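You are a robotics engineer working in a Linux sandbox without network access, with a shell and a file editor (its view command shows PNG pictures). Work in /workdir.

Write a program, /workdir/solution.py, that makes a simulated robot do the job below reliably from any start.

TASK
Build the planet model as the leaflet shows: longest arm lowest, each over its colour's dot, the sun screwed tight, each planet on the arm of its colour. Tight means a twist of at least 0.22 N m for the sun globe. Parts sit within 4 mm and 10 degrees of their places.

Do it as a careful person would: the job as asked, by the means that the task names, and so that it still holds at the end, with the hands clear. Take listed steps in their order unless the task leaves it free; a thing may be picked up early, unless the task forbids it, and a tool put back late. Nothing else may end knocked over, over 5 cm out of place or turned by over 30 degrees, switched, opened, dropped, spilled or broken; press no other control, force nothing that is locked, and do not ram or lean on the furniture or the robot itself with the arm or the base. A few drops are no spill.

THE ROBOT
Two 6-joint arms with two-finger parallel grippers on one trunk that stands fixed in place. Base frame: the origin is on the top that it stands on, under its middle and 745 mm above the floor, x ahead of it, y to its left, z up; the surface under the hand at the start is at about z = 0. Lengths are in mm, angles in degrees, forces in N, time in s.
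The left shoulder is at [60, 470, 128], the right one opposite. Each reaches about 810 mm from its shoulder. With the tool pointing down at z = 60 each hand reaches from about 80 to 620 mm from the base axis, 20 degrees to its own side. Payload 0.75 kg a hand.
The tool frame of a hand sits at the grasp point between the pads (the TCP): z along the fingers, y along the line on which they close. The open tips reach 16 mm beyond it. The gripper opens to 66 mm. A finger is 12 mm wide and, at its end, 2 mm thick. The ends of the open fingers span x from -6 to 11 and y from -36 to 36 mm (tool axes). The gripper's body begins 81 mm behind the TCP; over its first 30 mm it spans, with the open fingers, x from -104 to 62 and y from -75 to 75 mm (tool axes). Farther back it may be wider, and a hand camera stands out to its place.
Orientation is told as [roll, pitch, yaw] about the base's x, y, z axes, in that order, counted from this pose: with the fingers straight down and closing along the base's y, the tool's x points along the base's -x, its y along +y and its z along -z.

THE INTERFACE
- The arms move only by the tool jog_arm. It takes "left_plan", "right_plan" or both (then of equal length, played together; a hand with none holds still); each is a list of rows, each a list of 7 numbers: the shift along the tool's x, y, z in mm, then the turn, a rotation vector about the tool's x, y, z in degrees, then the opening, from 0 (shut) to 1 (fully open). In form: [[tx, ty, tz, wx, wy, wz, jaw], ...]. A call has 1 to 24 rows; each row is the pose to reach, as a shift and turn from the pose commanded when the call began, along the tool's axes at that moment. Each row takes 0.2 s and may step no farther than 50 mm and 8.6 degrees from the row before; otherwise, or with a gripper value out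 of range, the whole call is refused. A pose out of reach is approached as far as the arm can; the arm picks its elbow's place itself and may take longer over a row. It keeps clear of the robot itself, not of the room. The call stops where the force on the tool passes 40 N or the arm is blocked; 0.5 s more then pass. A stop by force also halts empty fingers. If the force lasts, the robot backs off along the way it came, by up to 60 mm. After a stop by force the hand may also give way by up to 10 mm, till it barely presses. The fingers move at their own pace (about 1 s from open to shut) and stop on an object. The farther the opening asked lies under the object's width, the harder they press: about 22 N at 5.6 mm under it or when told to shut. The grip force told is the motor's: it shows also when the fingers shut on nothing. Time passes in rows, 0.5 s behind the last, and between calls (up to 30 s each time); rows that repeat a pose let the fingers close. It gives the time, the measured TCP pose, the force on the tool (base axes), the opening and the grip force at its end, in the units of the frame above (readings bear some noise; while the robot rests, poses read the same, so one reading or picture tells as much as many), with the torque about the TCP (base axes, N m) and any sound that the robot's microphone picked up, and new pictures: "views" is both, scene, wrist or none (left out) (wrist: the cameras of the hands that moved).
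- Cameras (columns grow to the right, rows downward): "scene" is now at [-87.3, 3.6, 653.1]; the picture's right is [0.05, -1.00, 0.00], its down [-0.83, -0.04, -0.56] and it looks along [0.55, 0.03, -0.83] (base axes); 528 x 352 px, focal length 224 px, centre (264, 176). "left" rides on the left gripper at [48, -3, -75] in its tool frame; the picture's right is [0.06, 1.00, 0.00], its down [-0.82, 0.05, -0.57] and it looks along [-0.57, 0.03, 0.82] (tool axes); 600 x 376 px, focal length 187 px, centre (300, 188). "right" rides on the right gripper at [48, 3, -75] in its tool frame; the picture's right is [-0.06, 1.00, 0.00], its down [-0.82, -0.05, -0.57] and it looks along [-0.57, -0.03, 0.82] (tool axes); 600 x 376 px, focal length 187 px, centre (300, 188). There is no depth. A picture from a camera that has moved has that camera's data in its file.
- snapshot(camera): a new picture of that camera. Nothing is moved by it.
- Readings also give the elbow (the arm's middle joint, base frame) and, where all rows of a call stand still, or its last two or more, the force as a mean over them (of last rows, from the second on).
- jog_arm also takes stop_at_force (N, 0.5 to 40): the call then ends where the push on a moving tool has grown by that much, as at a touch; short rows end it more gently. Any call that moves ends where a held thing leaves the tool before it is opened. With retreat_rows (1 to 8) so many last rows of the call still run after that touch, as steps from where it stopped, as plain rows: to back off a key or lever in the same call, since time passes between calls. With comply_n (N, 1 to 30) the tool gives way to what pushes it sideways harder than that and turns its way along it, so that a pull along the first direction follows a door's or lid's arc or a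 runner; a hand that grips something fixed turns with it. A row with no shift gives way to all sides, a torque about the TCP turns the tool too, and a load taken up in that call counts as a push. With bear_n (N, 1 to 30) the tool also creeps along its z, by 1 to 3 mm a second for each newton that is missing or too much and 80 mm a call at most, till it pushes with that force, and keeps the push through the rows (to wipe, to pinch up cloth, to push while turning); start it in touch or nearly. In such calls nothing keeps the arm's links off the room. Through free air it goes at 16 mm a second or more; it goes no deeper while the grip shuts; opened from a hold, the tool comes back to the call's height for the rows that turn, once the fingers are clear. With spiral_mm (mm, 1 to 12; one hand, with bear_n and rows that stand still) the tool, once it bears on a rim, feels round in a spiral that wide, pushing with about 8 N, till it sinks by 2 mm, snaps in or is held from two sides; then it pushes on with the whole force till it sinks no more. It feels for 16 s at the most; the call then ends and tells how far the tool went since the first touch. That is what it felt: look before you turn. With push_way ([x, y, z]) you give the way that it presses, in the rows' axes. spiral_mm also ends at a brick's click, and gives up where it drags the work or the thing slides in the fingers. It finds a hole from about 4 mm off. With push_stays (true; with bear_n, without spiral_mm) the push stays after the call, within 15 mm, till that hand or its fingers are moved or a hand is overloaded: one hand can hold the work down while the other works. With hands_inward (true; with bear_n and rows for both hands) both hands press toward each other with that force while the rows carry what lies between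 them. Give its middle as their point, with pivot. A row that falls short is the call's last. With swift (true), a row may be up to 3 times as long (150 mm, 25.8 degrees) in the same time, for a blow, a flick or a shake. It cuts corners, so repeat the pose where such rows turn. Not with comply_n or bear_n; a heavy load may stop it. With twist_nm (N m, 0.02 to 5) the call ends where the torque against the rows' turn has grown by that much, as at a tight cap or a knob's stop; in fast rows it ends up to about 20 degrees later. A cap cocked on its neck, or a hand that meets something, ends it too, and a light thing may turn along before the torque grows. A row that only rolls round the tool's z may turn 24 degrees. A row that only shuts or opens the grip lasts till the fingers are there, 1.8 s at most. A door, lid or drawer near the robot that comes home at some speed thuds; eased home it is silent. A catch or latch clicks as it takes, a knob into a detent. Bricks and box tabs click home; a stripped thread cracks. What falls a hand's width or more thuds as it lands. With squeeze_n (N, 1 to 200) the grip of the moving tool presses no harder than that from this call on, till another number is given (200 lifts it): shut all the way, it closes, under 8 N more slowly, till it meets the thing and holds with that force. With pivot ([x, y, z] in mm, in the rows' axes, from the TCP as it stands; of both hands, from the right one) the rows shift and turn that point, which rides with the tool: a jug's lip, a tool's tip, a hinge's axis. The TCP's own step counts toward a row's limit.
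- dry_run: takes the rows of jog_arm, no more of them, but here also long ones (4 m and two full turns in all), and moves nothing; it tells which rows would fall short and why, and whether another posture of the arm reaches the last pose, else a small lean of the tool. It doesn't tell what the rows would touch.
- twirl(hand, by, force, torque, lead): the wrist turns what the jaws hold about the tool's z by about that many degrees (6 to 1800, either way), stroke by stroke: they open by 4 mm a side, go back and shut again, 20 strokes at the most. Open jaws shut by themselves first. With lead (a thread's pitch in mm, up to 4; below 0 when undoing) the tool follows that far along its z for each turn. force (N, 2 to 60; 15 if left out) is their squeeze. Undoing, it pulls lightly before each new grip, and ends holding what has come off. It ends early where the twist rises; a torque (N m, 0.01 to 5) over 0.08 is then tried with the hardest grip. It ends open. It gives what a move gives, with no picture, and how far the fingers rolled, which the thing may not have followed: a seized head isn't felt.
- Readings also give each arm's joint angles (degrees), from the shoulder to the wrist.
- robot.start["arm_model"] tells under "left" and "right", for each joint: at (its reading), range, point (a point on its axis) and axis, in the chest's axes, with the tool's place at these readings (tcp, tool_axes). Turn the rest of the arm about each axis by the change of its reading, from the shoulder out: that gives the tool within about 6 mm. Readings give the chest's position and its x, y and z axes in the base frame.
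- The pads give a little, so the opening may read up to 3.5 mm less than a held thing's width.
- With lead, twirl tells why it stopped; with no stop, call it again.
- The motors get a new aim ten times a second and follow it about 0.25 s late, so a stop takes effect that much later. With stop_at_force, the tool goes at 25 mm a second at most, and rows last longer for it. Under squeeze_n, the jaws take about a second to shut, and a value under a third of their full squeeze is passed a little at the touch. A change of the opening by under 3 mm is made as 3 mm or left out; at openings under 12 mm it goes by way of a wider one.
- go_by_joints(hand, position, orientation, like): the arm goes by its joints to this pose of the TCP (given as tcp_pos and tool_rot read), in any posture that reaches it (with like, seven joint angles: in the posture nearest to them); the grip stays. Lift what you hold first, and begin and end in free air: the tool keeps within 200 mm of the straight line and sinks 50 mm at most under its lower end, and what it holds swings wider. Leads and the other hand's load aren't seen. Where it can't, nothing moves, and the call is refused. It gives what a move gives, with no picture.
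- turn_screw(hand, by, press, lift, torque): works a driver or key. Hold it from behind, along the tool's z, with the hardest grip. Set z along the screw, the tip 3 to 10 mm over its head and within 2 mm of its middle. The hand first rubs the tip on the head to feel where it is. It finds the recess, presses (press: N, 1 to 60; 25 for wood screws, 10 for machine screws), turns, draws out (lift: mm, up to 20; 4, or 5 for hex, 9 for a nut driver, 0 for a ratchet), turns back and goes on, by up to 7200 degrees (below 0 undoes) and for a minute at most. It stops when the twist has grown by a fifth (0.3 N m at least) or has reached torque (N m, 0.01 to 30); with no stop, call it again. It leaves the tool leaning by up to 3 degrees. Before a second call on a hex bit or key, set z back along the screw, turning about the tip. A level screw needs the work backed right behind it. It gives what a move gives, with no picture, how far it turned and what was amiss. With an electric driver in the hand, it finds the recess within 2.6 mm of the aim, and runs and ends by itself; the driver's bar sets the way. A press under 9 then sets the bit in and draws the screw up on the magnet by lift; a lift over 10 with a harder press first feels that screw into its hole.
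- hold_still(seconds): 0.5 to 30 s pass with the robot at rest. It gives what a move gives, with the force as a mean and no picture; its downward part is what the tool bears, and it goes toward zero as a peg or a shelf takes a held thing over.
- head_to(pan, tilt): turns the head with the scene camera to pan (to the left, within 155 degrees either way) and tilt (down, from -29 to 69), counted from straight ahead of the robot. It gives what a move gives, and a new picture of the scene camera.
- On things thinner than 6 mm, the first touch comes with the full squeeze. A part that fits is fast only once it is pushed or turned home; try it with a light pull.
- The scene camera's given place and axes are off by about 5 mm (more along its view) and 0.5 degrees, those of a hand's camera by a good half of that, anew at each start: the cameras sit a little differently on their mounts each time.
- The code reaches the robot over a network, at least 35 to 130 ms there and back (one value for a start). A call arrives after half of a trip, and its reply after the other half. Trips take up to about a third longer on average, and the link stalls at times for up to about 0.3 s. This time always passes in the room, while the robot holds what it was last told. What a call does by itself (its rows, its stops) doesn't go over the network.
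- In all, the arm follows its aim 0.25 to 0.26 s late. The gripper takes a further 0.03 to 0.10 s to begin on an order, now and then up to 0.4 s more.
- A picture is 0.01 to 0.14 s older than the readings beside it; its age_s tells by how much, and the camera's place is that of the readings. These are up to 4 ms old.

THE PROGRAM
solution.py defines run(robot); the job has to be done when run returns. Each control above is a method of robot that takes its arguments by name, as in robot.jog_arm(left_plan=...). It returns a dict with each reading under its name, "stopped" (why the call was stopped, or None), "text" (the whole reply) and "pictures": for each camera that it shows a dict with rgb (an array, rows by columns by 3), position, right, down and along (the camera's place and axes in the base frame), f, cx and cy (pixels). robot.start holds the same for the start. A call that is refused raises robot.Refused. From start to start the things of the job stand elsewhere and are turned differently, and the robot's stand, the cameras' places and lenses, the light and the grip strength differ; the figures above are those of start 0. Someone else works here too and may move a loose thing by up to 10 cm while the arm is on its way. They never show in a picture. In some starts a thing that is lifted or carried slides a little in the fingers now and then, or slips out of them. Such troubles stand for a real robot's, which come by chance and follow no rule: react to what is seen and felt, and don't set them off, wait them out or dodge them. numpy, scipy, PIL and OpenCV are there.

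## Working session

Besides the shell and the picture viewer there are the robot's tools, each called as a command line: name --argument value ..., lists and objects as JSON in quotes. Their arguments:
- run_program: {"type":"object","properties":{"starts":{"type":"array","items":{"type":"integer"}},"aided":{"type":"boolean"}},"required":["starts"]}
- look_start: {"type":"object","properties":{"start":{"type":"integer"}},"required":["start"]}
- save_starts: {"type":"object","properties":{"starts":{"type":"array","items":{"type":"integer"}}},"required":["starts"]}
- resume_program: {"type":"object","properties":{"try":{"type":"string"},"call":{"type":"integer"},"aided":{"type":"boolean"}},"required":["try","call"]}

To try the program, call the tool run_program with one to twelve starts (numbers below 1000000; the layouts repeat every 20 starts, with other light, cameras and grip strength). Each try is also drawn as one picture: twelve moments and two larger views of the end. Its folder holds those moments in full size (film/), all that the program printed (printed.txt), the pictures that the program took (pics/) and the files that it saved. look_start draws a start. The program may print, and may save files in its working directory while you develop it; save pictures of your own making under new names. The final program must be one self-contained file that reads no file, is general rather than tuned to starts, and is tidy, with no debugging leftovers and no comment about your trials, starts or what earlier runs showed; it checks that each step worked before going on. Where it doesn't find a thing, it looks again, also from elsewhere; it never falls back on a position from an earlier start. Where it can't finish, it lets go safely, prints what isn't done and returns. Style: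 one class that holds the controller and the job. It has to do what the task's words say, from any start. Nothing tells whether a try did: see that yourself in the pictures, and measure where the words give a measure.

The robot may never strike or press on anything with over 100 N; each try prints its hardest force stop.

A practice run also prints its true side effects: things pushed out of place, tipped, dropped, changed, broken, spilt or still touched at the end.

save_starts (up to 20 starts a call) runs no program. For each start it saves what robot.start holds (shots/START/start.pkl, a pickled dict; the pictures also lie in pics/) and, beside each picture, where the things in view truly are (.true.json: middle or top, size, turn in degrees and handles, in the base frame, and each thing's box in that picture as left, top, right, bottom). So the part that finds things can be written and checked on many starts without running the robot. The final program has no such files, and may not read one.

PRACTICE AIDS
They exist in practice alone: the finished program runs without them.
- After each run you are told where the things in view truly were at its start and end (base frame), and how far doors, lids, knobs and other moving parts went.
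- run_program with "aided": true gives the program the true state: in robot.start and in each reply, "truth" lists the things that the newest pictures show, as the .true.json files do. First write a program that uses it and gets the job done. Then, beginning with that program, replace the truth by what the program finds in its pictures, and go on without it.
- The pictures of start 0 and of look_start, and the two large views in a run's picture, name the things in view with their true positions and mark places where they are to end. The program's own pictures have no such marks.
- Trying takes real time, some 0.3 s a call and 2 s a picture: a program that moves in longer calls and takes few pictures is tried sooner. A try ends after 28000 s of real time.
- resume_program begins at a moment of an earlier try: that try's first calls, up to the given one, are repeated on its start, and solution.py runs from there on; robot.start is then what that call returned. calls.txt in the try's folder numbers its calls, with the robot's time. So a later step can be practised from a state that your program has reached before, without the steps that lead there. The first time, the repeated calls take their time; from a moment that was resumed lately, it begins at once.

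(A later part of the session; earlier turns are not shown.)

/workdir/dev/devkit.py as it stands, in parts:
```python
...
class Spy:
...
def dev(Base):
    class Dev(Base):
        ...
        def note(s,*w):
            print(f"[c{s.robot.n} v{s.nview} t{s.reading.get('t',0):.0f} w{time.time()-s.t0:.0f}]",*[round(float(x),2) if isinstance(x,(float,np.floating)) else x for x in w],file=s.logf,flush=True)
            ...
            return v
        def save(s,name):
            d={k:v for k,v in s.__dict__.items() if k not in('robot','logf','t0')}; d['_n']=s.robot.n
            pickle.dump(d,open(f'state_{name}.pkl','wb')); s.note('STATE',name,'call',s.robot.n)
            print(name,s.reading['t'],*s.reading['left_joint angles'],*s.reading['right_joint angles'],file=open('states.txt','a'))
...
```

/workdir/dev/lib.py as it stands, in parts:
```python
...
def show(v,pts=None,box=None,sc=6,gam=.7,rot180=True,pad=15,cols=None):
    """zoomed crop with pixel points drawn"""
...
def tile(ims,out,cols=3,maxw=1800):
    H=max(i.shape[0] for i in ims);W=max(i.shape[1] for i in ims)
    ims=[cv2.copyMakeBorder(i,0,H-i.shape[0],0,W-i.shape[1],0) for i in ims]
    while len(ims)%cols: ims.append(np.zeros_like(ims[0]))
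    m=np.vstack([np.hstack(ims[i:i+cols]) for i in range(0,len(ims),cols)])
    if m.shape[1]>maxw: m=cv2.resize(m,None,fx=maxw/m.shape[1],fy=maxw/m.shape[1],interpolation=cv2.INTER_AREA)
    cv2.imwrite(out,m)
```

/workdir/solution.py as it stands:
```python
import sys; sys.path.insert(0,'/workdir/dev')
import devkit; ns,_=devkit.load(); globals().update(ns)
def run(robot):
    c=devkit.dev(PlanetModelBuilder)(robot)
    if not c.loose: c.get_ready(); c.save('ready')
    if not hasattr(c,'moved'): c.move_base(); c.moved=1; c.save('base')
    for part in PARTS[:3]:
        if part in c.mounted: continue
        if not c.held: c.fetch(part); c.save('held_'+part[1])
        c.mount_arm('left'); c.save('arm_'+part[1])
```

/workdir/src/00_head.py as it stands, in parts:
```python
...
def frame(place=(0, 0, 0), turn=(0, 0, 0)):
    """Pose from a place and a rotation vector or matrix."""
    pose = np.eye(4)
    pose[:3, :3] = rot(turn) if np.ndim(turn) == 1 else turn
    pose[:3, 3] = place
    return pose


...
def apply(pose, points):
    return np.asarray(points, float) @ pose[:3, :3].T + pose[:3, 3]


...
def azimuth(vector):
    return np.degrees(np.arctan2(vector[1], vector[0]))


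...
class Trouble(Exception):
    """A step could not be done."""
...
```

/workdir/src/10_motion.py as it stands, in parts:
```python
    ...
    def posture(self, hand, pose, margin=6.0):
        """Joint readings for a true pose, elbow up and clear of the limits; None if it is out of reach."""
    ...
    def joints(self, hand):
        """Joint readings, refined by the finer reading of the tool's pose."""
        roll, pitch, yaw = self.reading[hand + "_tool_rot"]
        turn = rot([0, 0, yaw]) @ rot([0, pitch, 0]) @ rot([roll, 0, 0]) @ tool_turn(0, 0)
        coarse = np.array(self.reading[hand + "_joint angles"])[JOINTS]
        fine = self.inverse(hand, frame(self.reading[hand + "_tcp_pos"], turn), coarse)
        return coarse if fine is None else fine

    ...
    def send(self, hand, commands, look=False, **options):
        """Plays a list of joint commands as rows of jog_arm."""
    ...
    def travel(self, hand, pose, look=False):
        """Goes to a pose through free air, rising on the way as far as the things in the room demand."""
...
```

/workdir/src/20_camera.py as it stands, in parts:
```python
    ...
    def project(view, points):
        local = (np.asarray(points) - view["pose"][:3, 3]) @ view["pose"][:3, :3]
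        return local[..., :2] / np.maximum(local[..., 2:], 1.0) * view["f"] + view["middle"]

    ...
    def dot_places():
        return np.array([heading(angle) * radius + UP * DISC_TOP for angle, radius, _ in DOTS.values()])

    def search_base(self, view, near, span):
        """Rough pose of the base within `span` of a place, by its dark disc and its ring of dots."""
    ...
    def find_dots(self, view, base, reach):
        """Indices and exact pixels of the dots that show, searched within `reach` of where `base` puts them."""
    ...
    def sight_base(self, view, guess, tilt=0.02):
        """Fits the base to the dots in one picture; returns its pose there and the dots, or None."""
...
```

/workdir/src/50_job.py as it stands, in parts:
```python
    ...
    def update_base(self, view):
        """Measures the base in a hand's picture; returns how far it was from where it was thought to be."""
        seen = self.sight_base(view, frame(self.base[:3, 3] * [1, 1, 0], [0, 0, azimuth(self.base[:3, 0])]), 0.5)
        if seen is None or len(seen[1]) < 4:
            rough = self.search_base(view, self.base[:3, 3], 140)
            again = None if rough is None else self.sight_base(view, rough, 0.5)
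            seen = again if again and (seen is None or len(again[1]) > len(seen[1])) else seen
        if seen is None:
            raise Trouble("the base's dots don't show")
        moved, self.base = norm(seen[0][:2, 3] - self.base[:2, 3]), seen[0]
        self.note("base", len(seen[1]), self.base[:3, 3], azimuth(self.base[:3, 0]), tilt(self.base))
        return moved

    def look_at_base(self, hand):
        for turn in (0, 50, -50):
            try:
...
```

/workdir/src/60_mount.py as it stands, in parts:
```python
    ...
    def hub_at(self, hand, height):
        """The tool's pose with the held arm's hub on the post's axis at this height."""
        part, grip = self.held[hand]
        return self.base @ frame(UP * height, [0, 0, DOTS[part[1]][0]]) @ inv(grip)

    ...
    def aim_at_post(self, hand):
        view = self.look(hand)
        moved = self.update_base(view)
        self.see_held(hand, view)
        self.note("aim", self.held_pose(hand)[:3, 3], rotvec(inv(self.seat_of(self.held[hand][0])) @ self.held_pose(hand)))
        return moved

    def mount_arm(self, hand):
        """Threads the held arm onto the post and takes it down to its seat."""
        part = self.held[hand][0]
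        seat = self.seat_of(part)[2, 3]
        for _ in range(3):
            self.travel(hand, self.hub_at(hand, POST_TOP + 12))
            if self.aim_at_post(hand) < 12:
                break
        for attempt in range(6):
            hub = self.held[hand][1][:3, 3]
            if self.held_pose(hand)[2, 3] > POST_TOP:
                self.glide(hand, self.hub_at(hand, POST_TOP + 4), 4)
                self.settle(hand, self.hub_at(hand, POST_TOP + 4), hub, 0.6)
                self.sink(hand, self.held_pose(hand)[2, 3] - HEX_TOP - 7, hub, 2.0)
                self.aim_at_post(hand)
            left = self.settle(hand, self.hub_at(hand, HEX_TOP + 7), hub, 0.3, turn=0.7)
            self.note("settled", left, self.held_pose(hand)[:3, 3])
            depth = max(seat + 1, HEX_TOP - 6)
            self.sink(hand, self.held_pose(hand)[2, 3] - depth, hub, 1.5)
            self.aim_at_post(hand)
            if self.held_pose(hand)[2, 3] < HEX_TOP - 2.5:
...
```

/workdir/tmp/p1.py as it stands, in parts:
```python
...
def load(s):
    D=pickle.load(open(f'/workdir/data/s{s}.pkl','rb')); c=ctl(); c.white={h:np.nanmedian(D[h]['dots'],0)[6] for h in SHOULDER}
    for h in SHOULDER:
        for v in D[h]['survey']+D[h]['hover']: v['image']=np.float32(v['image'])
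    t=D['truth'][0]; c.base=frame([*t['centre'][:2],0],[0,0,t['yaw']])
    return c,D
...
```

```bash
cd /workdir; cut -c1-150 runs/018_start0/log.txt | sed 's/ w[0-9]*\]/]/'
```

```text
[c80 v37 t189] base 6 [302.5   -6.97   0.06] -74.49 0.19
[c80 v37 t189] held ('arm', 'purple') [-1.66  0.39 19.15] [ 0.02 -0.01 -1.  ] 151.48 0.85 23.6
[c80 v37 t189] aim [-30.55 -67.64 128.76] [-1.12 -0.82  0.24]
[c82 v38 t192] base 5 [302.41  -6.95  -0.01] -74.49 0.12
[c82 v38 t192] held ('arm', 'purple') [-1.55  0.39 19.07] [ 0.01 -0.   -1.  ] 151.55 0.74 23.6
[c82 v38 t192] aim [  1.12   1.76 137.65] [ 0.09  0.03 -0.08]
[c86 v39 t198] base 4 [302.56  -7.05   0.04] -74.49 0.18
[c86 v39 t198] held ('arm', 'purple') [-1.82  0.36 19.37] [ 0.01  0.   -1.  ] 151.56 0.65 23.6
[c86 v39 t198] aim [ -0.44  -0.69 104.57] [-0.85  1.46 -0.  ]
[c89 v39 t202] settled 0.21 [  0.2    0.06 109.12]
[c91 v40 t205] base 4 [302.27  -6.93  -0.15] -74.48 0.2
[c91 v40 t205] held ('arm', 'purple') [-1.84  0.32 19.44] [ 0.01  0.01 -1.  ] 151.48 0.54 23.6
[c91 v40 t205] aim [ 0.36  0.09 92.5 ] [-0.88  1.43  0.04]
[c93 v40 t212] down [0.92 0.63 2.9 ] [6.6, -14.4, 18.5]
[c94 v40 t213] down [1.07 0.62 2.81] [5.6, -12.7, 21.6]
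[c95 v40 t215] down [1.18 0.62 2.8 ] [2.7, -7.1, 21.2]
[c99 v41 t220] mounted ('arm', 'purple') [-0.21  0.55  0.95] [-0.12 -0.17  0.21] 0.55
[c99 v41 t220] STATE arm_purple call 99
[c105 v43 t234] located ('arm', 'teal') 0.77 0.94 [223.48 469.31   7.94] 1.57
[c108 v44 t236] pick ('arm', 'teal') [223.48 469.31   7.94] [223.34 469.67   8.3 ] [223.55 469.58   8.02] 0.92 1.33
[c116 v44 t247] at grip [-1.5   0.1  -0.86]
[c117 v44 t248] gripped ('arm', 'teal') 23.6 24.2 22.1
[c120 v45 t252] held ('arm', 'teal') [-1.38  0.39 18.76] [-0.01  0.   -1.  ] 150.81 0.91 23.6
[c120 v45 t252] STATE held_teal call 120
[c123 v46 t259] base 3 [302.3   -7.14  -0.06] -74.47 0.06
[c123 v46 t259] held ('arm', 'teal') [-1.39  0.31 18.94] [-0.02  0.   -1.  ] 151.21 0.67 23.6
[c123 v46 t259] aim [ -0.37   1.41 138.57] [ 0.29  1.27 -0.14]
```

```bash
cd /workdir; python3 - <<'E'
p='/workdir/src/50_job.py'; s=open(p).read()
a=s.index("        seen = self.sight_base(view, frame("); b=s.index("        moved, self.base = norm")
s=s[:a]+'''        seen = self.sight_base(view, frame(self.base[:3, 3] * [1, 1, 0], [0, 0, azimuth(self.base[:3, 0])]), 0.5)
        if seen is None or len(seen[1]) < 5:
            indices, pixels = self.find_dots(view, self.base, 4)
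            misses = norm(self.project(view, apply(self.base, self.dot_places()[indices])) - pixels, axis=1)
            if len(indices) and np.median(misses) < 0.8:
                self.note("base stays", misses)
                return 0.0
            rough = self.search_base(view, self.base[:3, 3], 140)
            again = None if rough is None else self.sight_base(view, rough, 0.5)
            seen = again if again and (seen is None or len(again[1]) > len(seen[1])) else seen
        if seen is None:
            raise Trouble("the base's dots don't show")
'''+s[b:]
open(p,'w').write(s)
p='/workdir/src/60_mount.py'; s=open(p).read()
s=s.replace("""        for _ in range(3):
            self.travel(hand, self.hub_at(hand, POST_TOP + 12))
            if self.aim_at_post(hand) < 12:
                break
""","""        for _ in range(3):
            hover = self.hub_at(hand, POST_TOP + 14)
            self.travel(hand, next((pose for pose in (hover @ frame([back, 0, -10]) for back in (60, 40, 20))
                                    if self.posture(hand, pose) is not None), hover))
            if self.aim_at_post(hand) < 12:
                break
        self.travel(hand, self.hub_at(hand, POST_TOP + 12))
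        self.aim_at_post(hand)
""")
open(p,'w').write(s)
p='/workdir/dev/devkit.py'; s=open(p).read()
s=s.replace("""        def save(s,name):""","""        def send(s,hand,commands,look=False,**o):
            q0,c0=s.joints(hand),s.command[hand]
            r=super().send(hand,commands,look,**o)
            pickle.dump(dict(hand=hand,q0=q0,c0=c0,cmds=np.array(commands),q1=s.joints(hand),held=s.held.get(hand,[None])[0],by=sys._getframe(2).f_code.co_name,up=sys._getframe(3).f_code.co_name,n=s.robot.n,force=s.reading[hand+'_force'],torque=s.reading[hand+'_ft_torque']),open('moves.pkl','ab'))
            return r
        def save(s,name):""")
open(p,'w').write(s)
E
sed -i 's/PARTS\[:3\]/PARTS[:8]/' solution.py
```

```text
(no output)
```

run_program --starts '[1,4,6,15]'

```text
start 1: the program crashed; ended at 192 s after 78 calls; force stops 0; side effects: none; picture: runs/019_start1/film.png
truly, at the start (base frame, mm): planet model base middle [284.0, 14.0, 60.0], turned -110.0 degrees; purple planet arm middle [270.0, 298.0, 55.0], turned -2.0 degrees; neptune globe middle [445.0, -184.0, 19.0], turned -119.0 degrees; teal planet arm middle [266.0, 414.0, 50.0], turned -2.0 degrees; uranus globe middle [195.0, -232.0, 18.0], turned 29.0 degrees; yellow planet arm middle [252.0, 241.0, 44.0], turned -2.0 degrees; saturn globe middle [340.0, -315.0, 33.0], turned 180.0 degrees; orange planet arm middle [248.0, 357.0, 39.0], turned -2.0 degrees; jupiter globe middle [459.0, -245.0, 34.0], turned 70.0 degrees; red planet arm middle [414.0, 352.0, 33.0], turned 178.0 degrees; mars globe middle [238.0, -357.0, 23.0], turned 170.0 degrees; blue planet arm middle [417.0, 236.0, 28.0], turned 178.0 degrees; earth globe middle [386.0, -219.0, 25.0], turned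 -158.0 degrees; white planet arm middle [429.0, 409.0, 22.0], turned 178.0 degrees; venus globe middle [291.0, -371.0, 25.0], turned -154.0 degrees; grey planet arm middle [432.0, 293.0, 17.0], turned 178.0 degrees
truly, at the end (base frame, mm): planet model base middle [237.0, -1.0, 60.0], turned -75.0 degrees; purple planet arm middle [270.0, 298.0, 55.0], turned -2.0 degrees; neptune globe middle [445.0, -184.0, 19.0], turned -119.0 degrees; teal planet arm middle [266.0, 414.0, 50.0], turned -2.0 degrees; uranus globe middle [195.0, -232.0, 18.0], turned 29.0 degrees; yellow planet arm middle [252.0, 241.0, 44.0], turned -2.0 degrees; saturn globe middle [340.0, -315.0, 33.0], turned 180.0 degrees; orange planet arm middle [248.0, 357.0, 39.0], turned -2.0 degrees; jupiter globe middle [459.0, -245.0, 34.0], turned 70.0 degrees; red planet arm middle [414.0, 352.0, 33.0], turned 178.0 degrees; mars globe middle [238.0, -357.0, 23.0], turned 170.0 degrees; blue planet arm middle [417.0, 236.0, 28.0], turned 178.0 degrees; earth globe middle [386.0, -219.0, 25.0], turned -158.0 degrees; white planet arm middle [429.0, 409.0, 22.0], turned 178.0 degrees; venus globe middle [291.0, -371.0, 25.0], turned -154.0 degrees; grey planet arm middle [432.0, 293.0, 17.0], turned 178.0 degrees
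Traceback (most recent call last):
  File "solution.py", line 9, in run
    if not c.held: c.fetch(part); c.save('held_'+part[1])
                   ~~~~~~~^^^^^^
  File "built", line 1476, in fetch
  File "built", line 1300, in pick
  File "built", line 415, in glide
  File "built", line 361, in follow
  File "/workdir/dev/devkit.py", line 40, in send
    r=super().send(hand,commands,look,**o)
  File "built", line 332, in send
Trouble: the left hand was stopped: stopped in row 8 (left hand): the held thing left the tool; the commanded pose is now the measured one

start 4: the program crashed; ended at 184 s after 93 calls; force stops 0; side effects: none; picture: runs/019_start4/film.png
truly, at the start (base frame, mm): planet model base middle [260.0, 91.0, 60.0], turned -174.0 degrees; purple planet arm middle [269.0, 368.0, 55.0], turned -11.0 degrees; neptune globe middle [440.0, -265.0, 29.0], turned -180.0 degrees; teal planet arm middle [284.0, 484.0, 50.0], turned -11.0 degrees; uranus globe middle [197.0, -364.0, 28.0], turned 150.0 degrees; yellow planet arm middle [173.0, 321.0, 44.0], turned -179.0 degrees; saturn globe middle [340.0, -265.0, 33.0], turned -180.0 degrees; orange planet arm middle [257.0, 430.0, 39.0], turned -11.0 degrees; jupiter globe middle [384.0, -180.0, 34.0], turned 59.0 degrees; red planet arm middle [420.0, 398.0, 33.0], turned 169.0 degrees; mars globe middle [258.0, -192.0, 23.0], turned 44.0 degrees; blue planet arm middle [387.0, 257.0, 28.0], turned -20.0 degrees; earth globe middle [340.0, -345.0, 27.0], turned -180.0 degrees; white planet arm middle [444.0, 452.0, 22.0], turned 169.0 degrees; venus globe middle [167.0, -183.0, 17.0], turned -103.0 degrees; grey planet arm middle [428.0, 337.0, 17.0], turned 169.0 degrees
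truly, at the end (base frame, mm): planet model base middle [216.0, 8.0, 60.0], turned 133.0 degrees; purple planet arm middle [269.0, 368.0, 55.0], turned -11.0 degrees; neptune globe middle [440.0, -265.0, 29.0], turned -180.0 degrees; teal planet arm middle [284.0, 484.0, 50.0], turned -11.0 degrees; uranus globe middle [197.0, -364.0, 28.0], turned 150.0 degrees; yellow planet arm middle [173.0, 321.0, 44.0], turned -179.0 degrees; saturn globe middle [340.0, -265.0, 33.0], turned -180.0 degrees; orange planet arm middle [257.0, 430.0, 39.0], turned -11.0 degrees; jupiter globe middle [384.0, -180.0, 34.0], turned 59.0 degrees; red planet arm middle [420.0, 398.0, 33.0], turned 169.0 degrees; mars globe middle [258.0, -192.0, 23.0], turned 44.0 degrees; blue planet arm middle [387.0, 257.0, 28.0], turned -20.0 degrees; earth globe middle [340.0, -345.0, 27.0], turned -180.0 degrees; white planet arm middle [444.0, 452.0, 22.0], turned 169.0 degrees; venus globe middle [167.0, -183.0, 17.0], turned -103.0 degrees; grey planet arm middle [428.0, 337.0, 17.0], turned 169.0 degrees
Traceback (most recent call last):
  File "solution.py", line 9, in run
    if not c.held: c.fetch(part); c.save('held_'+part[1])
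                   ~~~~~~~^^^^^^
  File "built", line 1476, in fetch
  File "built", line 1297, in pick
  File "built", line 1274, in close_on
Trouble: the fingers can't get down to the purple arm

start 6: the program crashed; ended at 209 s after 94 calls; force stops 0; side effects: planet arm0 is still touched; planet base is still touched; picture: runs/019_start6/film.png
truly, at the start (base frame, mm): planet model base middle [344.0, 36.0, 60.0], turned -82.0 degrees; purple planet arm middle [294.0, 362.0, 55.0], turned -3.0 degrees; neptune globe middle [473.0, -202.0, 27.0], turned -146.0 degrees; teal planet arm middle [291.0, 478.0, 50.0], turned -3.0 degrees; uranus globe middle [236.0, -381.0, 28.0], turned 59.0 degrees; yellow planet arm middle [275.0, 305.0, 44.0], turned -3.0 degrees; saturn globe middle [340.0, -265.0, 33.0], turned 180.0 degrees; orange planet arm middle [272.0, 421.0, 39.0], turned -3.0 degrees; jupiter globe middle [354.0, -139.0, 26.0], turned 12.0 degrees; red planet arm middle [438.0, 413.0, 33.0], turned 177.0 degrees; mars globe middle [284.0, -208.0, 23.0], turned 154.0 degrees; blue planet arm middle [392.0, 232.0, 20.0], turned -163.0 degrees; earth globe middle [323.0, -326.0, 25.0], turned -22.0 degrees; white planet arm middle [454.0, 470.0, 22.0], turned 177.0 degrees; venus globe middle [200.0, -302.0, 25.0], turned -77.0 degrees; grey planet arm middle [455.0, 354.0, 17.0], turned 177.0 degrees
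truly, at the end (base frame, mm): planet model base middle [236.0, 1.0, 60.0], turned -73.0 degrees; purple planet arm middle [258.0, -71.0, 70.0], turned -73.0 degrees; neptune globe middle [473.0, -202.0, 27.0], turned -146.0 degrees; teal planet arm middle [291.0, 478.0, 50.0], turned -3.0 degrees; uranus globe middle [236.0, -381.0, 28.0], turned 59.0 degrees; yellow planet arm middle [275.0, 305.0, 44.0], turned -3.0 degrees; saturn globe middle [340.0, -265.0, 33.0], turned 180.0 degrees; orange planet arm middle [272.0, 421.0, 39.0], turned -3.0 degrees; jupiter globe middle [354.0, -139.0, 26.0], turned 12.0 degrees; red planet arm middle [438.0, 413.0, 33.0], turned 177.0 degrees; mars globe middle [284.0, -208.0, 23.0], turned 154.0 degrees; earth globe middle [323.0, -326.0, 25.0], turned -22.0 degrees; white planet arm middle [454.0, 470.0, 22.0], turned 177.0 degrees; venus globe middle [200.0, -302.0, 25.0], turned -77.0 degrees; grey planet arm middle [455.0, 354.0, 17.0], turned 177.0 degrees; mercury globe middle [425.0, -202.0, 22.0], turned -55.0 degrees
Traceback (most recent call last):
  File "solution.py", line 10, in run
    c.mount_arm('left'); c.save('arm_'+part[1])
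    ~~~~~~~~~~~^^^^^^^^
  File "built", line 1450, in mount_arm
Trouble: the purple arm sticks on the post

start 15: the program crashed; ended at 408 s after 208 calls; force stops 0; side effects: planet arm3 is still touched; picture: runs/019_start15/film.png
truly, at the start (base frame, mm): planet model base middle [325.0, -40.0, 60.0], turned 159.0 degrees; purple planet arm middle [285.0, 296.0, 55.0], turned 0.0 degrees; neptune globe middle [497.0, -260.0, 19.0], turned 101.0 degrees; teal planet arm middle [258.0, 433.0, 50.0], turned -158.0 degrees; uranus globe middle [152.0, -290.0, 20.0], turned -100.0 degrees; yellow planet arm middle [269.0, 238.0, 44.0], turned 0.0 degrees; saturn globe middle [340.0, -315.0, 33.0], turned 180.0 degrees; orange planet arm middle [261.0, 354.0, 39.0], turned 0.0 degrees; jupiter globe middle [385.0, -249.0, 34.0], turned -161.0 degrees; red planet arm middle [427.0, 354.0, 33.0], turned 180.0 degrees; mars globe middle [303.0, -426.0, 23.0], turned 31.0 degrees; blue planet arm middle [468.0, 212.0, 28.0], turned -78.0 degrees; earth globe middle [340.0, -395.0, 27.0], turned 180.0 degrees; white planet arm middle [440.0, 412.0, 22.0], turned 180.0 degrees; venus globe middle [246.0, -223.0, 25.0], turned 79.0 degrees; grey planet arm middle [447.0, 296.0, 17.0], turned 180.0 degrees
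truly, at the end (base frame, mm): planet model base middle [238.0, 2.0, 60.0], turned -135.0 degrees; purple planet arm middle [186.0, -51.0, 65.0], turned -135.0 degrees; neptune globe middle [497.0, -260.0, 19.0], turned 101.0 degrees; teal planet arm middle [287.0, 50.0, 68.0], turned 45.0 degrees; uranus globe middle [152.0, -290.0, 20.0], turned -100.0 degrees; yellow planet arm middle [297.0, -13.0, 74.0], turned -15.0 degrees; saturn globe middle [340.0, -315.0, 33.0], turned 180.0 degrees; orange planet arm middle [191.0, 15.0, 162.0], turned 165.0 degrees; jupiter globe middle [385.0, -249.0, 34.0], turned -161.0 degrees; red planet arm middle [427.0, 354.0, 33.0], turned 180.0 degrees; mars globe middle [303.0, -426.0, 23.0], turned 31.0 degrees; blue planet arm middle [468.0, 212.0, 28.0], turned -78.0 degrees; earth globe middle [340.0, -395.0, 27.0], turned 180.0 degrees; white planet arm middle [440.0, 412.0, 22.0], turned 180.0 degrees; venus globe middle [246.0, -223.0, 25.0], turned 79.0 degrees; grey planet arm middle [447.0, 296.0, 17.0], turned 180.0 degrees
Traceback (most recent call last):
  File "solution.py", line 10, in run
    c.mount_arm('left'); c.save('arm_'+part[1])
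    ~~~~~~~~~~~^^^^^^^^
  File "built", line 1424, in mount_arm
  File "built", line 1408, in aim_at_post
  File "built", line 1243, in update_base
Trouble: the base's dots don't show
```

```bash
cd /workdir; cat > lg.sh <<'E'
#!/bin/bash
# lg.sh run n [grep-v pattern]
tail -n ${2:-20} /workdir/runs/$1/log.txt | grep -v -E "${3:-zzzz}" | sed -E "s/ w[0-9]+\]/]/; s/[(),']//g; s/np.float64//g; s/ +/ /g; s/\[ /[/g" | cut -c1-${4:-150}
E
chmod +x lg.sh; for s in 1 4; do echo == $s; ./lg.sh 019_start$s 5; done; echo == 6;  ./lg.sh 019_start6 19; echo == 15; ./lg.sh 019_start15 200 'sighting|peg|located|held|STATE|pick|gripped' | tail -48
```

```text
== 1
[c60 v32 t164] STATE base call 60
[c65 v34 t174] located arm purple 0.93 0.84 [191.94 304.4 7.11] 0.48
[c68 v35 t178] pick arm purple [191.94 304.4 7.11] [191.32 304.88 7.9 ] [191.59 304.67 7.38] 0.93 0.32
[c75 v35 t187] at grip [-0.3 0.37 0.26]
[c76 v35 t189] gripped arm purple 23.8 24.2 20.0
== 4
[c60 v32 t161] base 7 [231.45 2.39 -0.06] 134.75 0.22
[c60 v32 t161] STATE base call 60
[c66 v34 t170] located arm purple 0.91 0.85 [201.52 377.56 7.85] 0.69
[c87 v35 t176] pick arm purple [201.52 377.56 7.85] [202.06 377.17 8.07] [201.63 377.22 7.53] 0.91 0.68
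[c93 v35 t184] at grip [-2.6 -4.81 25.23]
== 6
[c76 v35 t179] gripped arm purple 23.4 24.2 33.6
[c79 v36 t182] held arm purple [-0.68 -0.08 18.8 ] [0.01 -0. -1. ] 150.88 0.91 23.4
[c79 v36 t182] STATE held_purple call 79
[c81 v37 t186] base stays [0.29 0.58 0.38]
[c81 v37 t186] held arm purple [-0.54 -0.05 18.59] [0.01 -0. -1. ] 150.91 0.93 23.4
[c81 v37 t186] aim [-50.99 29.26 142.16] [0.39 0.63 -0.01]
[c83 v38 t188] base stays [0.49 0.44 0.12 0.21]
[c83 v38 t188] held arm purple [-0.69 -0.11 19.01] [0. 0. -1.] 151.19 0.69 23.4
[c83 v38 t188] aim [0.33 1.06 127.68] [-0.16 0.57 -0.42]
[c86 v39 t192] base stays [0.41 0.28 0.55]
[c86 v39 t192] held arm purple [-0.71 -0.11 18.84] [0.01 0. -1. ] 150.9 0.65 23.4
[c86 v39 t192] aim [-0.42 -0.35 104.04] [-0.12 2. 0.14]
[c89 v39 t196] settled 0.06 [-0.05 0.04 108.77]
[c91 v40 t199] base stays [0.77 0.54 0.71]
[c91 v40 t199] held arm purple [-1.03 -0.1 19.23] [0.02 0. -1. ] 150.74 0.56 23.4
[c91 v40 t199] aim [0.3 0.13 92.11] [-0.2 1.07 0.03]
[c92 v40 t205] down [0.6 0.24 5.66] [1.1 -1.5 18.7]
[c93 v40 t206] down [0.79 0.16 5.4 ] [-0.7 -1.5 20.5]
[c94 v40 t209] down [0.77 0.19 5.14] [-0.8 1.0 22.0]
== 15
[c40 v30 t122] base 8 [371.2 -71.3 0.17] 159.95 0.25
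[c42 v31 t125] base 6 [370.95 -71.13 -0.04] 159.98 0.18
[c48 v31 t132] at grip [-0.6 0.03 -0.01]
[c52 v31 t142] base carried [226.82 -4.02 6.46]
[c58 v32 t157] base 5 [233.54 -2.81 -1.3 ] -74.65 0.23
[c70 v35 t180] at grip [0.25 -0.18 0.34]
[c76 v37 t189] base 5 [240.73 -1.59 0.42] -135.07 0.12
[c76 v37 t189] aim [-45.2 -35.65 139.65] [0.38 0.37 60.58]
[c78 v38 t193] base stays [0.24 0.31 0.23]
[c78 v38 t193] aim [0.34 0.38 129.11] [0.04 0.14 -0.56]
[c87 v39 t203] base stays [0.24 0.08 0.01]
[c87 v39 t203] aim [-0.36 2.04 107.95] [-0.97 0.68 0.31]
[c93 v39 t209] settled 0.44 [0.44 -0.07 108.37]
[c95 v40 t212] base stays [0.42 0.2 0.21]
[c95 v40 t212] aim [0.8 -1. 93.57] [-1.72 -0.33 0.18]
[c96 v40 t218] down [1.24 -0.69 2.11] [2.7 -3.0 12.8]
[c100 v41 t222] mounted arm purple [-0.26 0.16 0.2 ] [0.18 -0.15 0.16] 0.58
[c114 v44 t255] at grip [-0.06 -0.4 0.34]
[c121 v46 t270] base 5 [240.74 -1.14 0.8 ] -135.11 0.24
[c121 v46 t270] aim [36.4 18.74 138.4 ] [0.66 0.14 0.34]
[c123 v47 t272] base stays [0.27 0.27 0.44]
[c123 v47 t272] aim [0.77 0.65 131.02] [-0.16 0.67 0.13]
[c129 v48 t280] base stays [0.44 0.48 0.66]
[c129 v48 t280] aim [-0.28 -1.1 105.72] [1.91 -1.2 0.01]
[c135 v48 t286] settled 0.34 [0.28 0.19 109.27]
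[c137 v49 t289] base stays [0.27 0.22 0.36]
[c137 v49 t289] aim [0.15 -0.23 94.61] [1. -0.24 0.23]
[c138 v49 t295] down [0.6 0.21 0.32] [3.7 -7.3 14.8]
[c139 v49 t296] down [0.51 0.27 0.3 ] [5.4 -14.9 1.5]
[c143 v50 t302] mounted arm teal [0.04 0.07 -0.08] [-0.09 0.09 -0.26] 0.6
[c155 v53 t328] at grip [-0.19 0.27 -0.48]
[c161 v55 t336] base stays [0.27 0.3 ]
[c161 v55 t336] aim [51.9 -31.59 141.35] [0.15 0.42 0.16]
[c163 v56 t338] base stays [0.15 0.47 0.36]
[c163 v56 t338] aim [-0.57 0.71 129.27] [-0.12 0.56 0.4 ]
[c172 v57 t349] base stays [0.32 0.32 0.39]
[c172 v57 t349] aim [-0.39 -0.05 107.22] [1.42 0.61 -0.02]
[c178 v57 t356] settled 1.62 [-1.34 -0.91 110.27]
[c180 v58 t359] base stays [0.09 0.03 0.31]
[c180 v58 t359] aim [-0.08 0.36 97.71] [1.19 -0.25 -0.24]
[c181 v58 t364] down [0.07 0.51 0.68] [0.7 -4.2 5.2]
[c182 v58 t365] down [0.07 0.47 -0.4 ] [6.0 -16.4 0.2]
[c186 v59 t371] mounted arm yellow [0.27 -0.04 0.66] [-0.31 0.12 -0.25] 0.59
[c199 v62 t394] at grip [0.23 0.09 0.1 ]
[c206 v64 t406] base stays [0.27 0.25]
[c206 v64 t406] aim [-0.19 19.44 140.77] [2.55 5.59 -0.12]
```

```bash
cd /workdir; cat > tmp/f1.py <<'E'
import sys; sys.path.insert(0,'/workdir/tmp')
from p1 import *
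# edge points of the fingers near the tips, from all starts with a survey
def wedge(p,side,w=66):
    xa,xb,t,xa2,xb2,t2=p
    return np.array([[x,side*(w/2+y),z] for z,xs,ys in((16,(xa,xb),(0,t)),(-14,(xa2,xb2),(0,t2))) for x in xs for y in ys],float)
ims=[]
for s,h in ((0,'left'),(10,'right'),(5,'left')):
    c,D=load(s); v=D[h]['survey'][0 if h=='left' else 1]
    pts=[c.project(v,apply(v['tool'],wedge([-4,7,3,-14,15,13],sd))) for sd in(-1,1)]
    ims.append(show(v,pts,box=[195,120,405,215],sc=6,gam=.45))
tile(ims,'/workdir/tmp/m1.png',1)
E
python3 tmp/f1.py && echo ok
```

```text
ok
```

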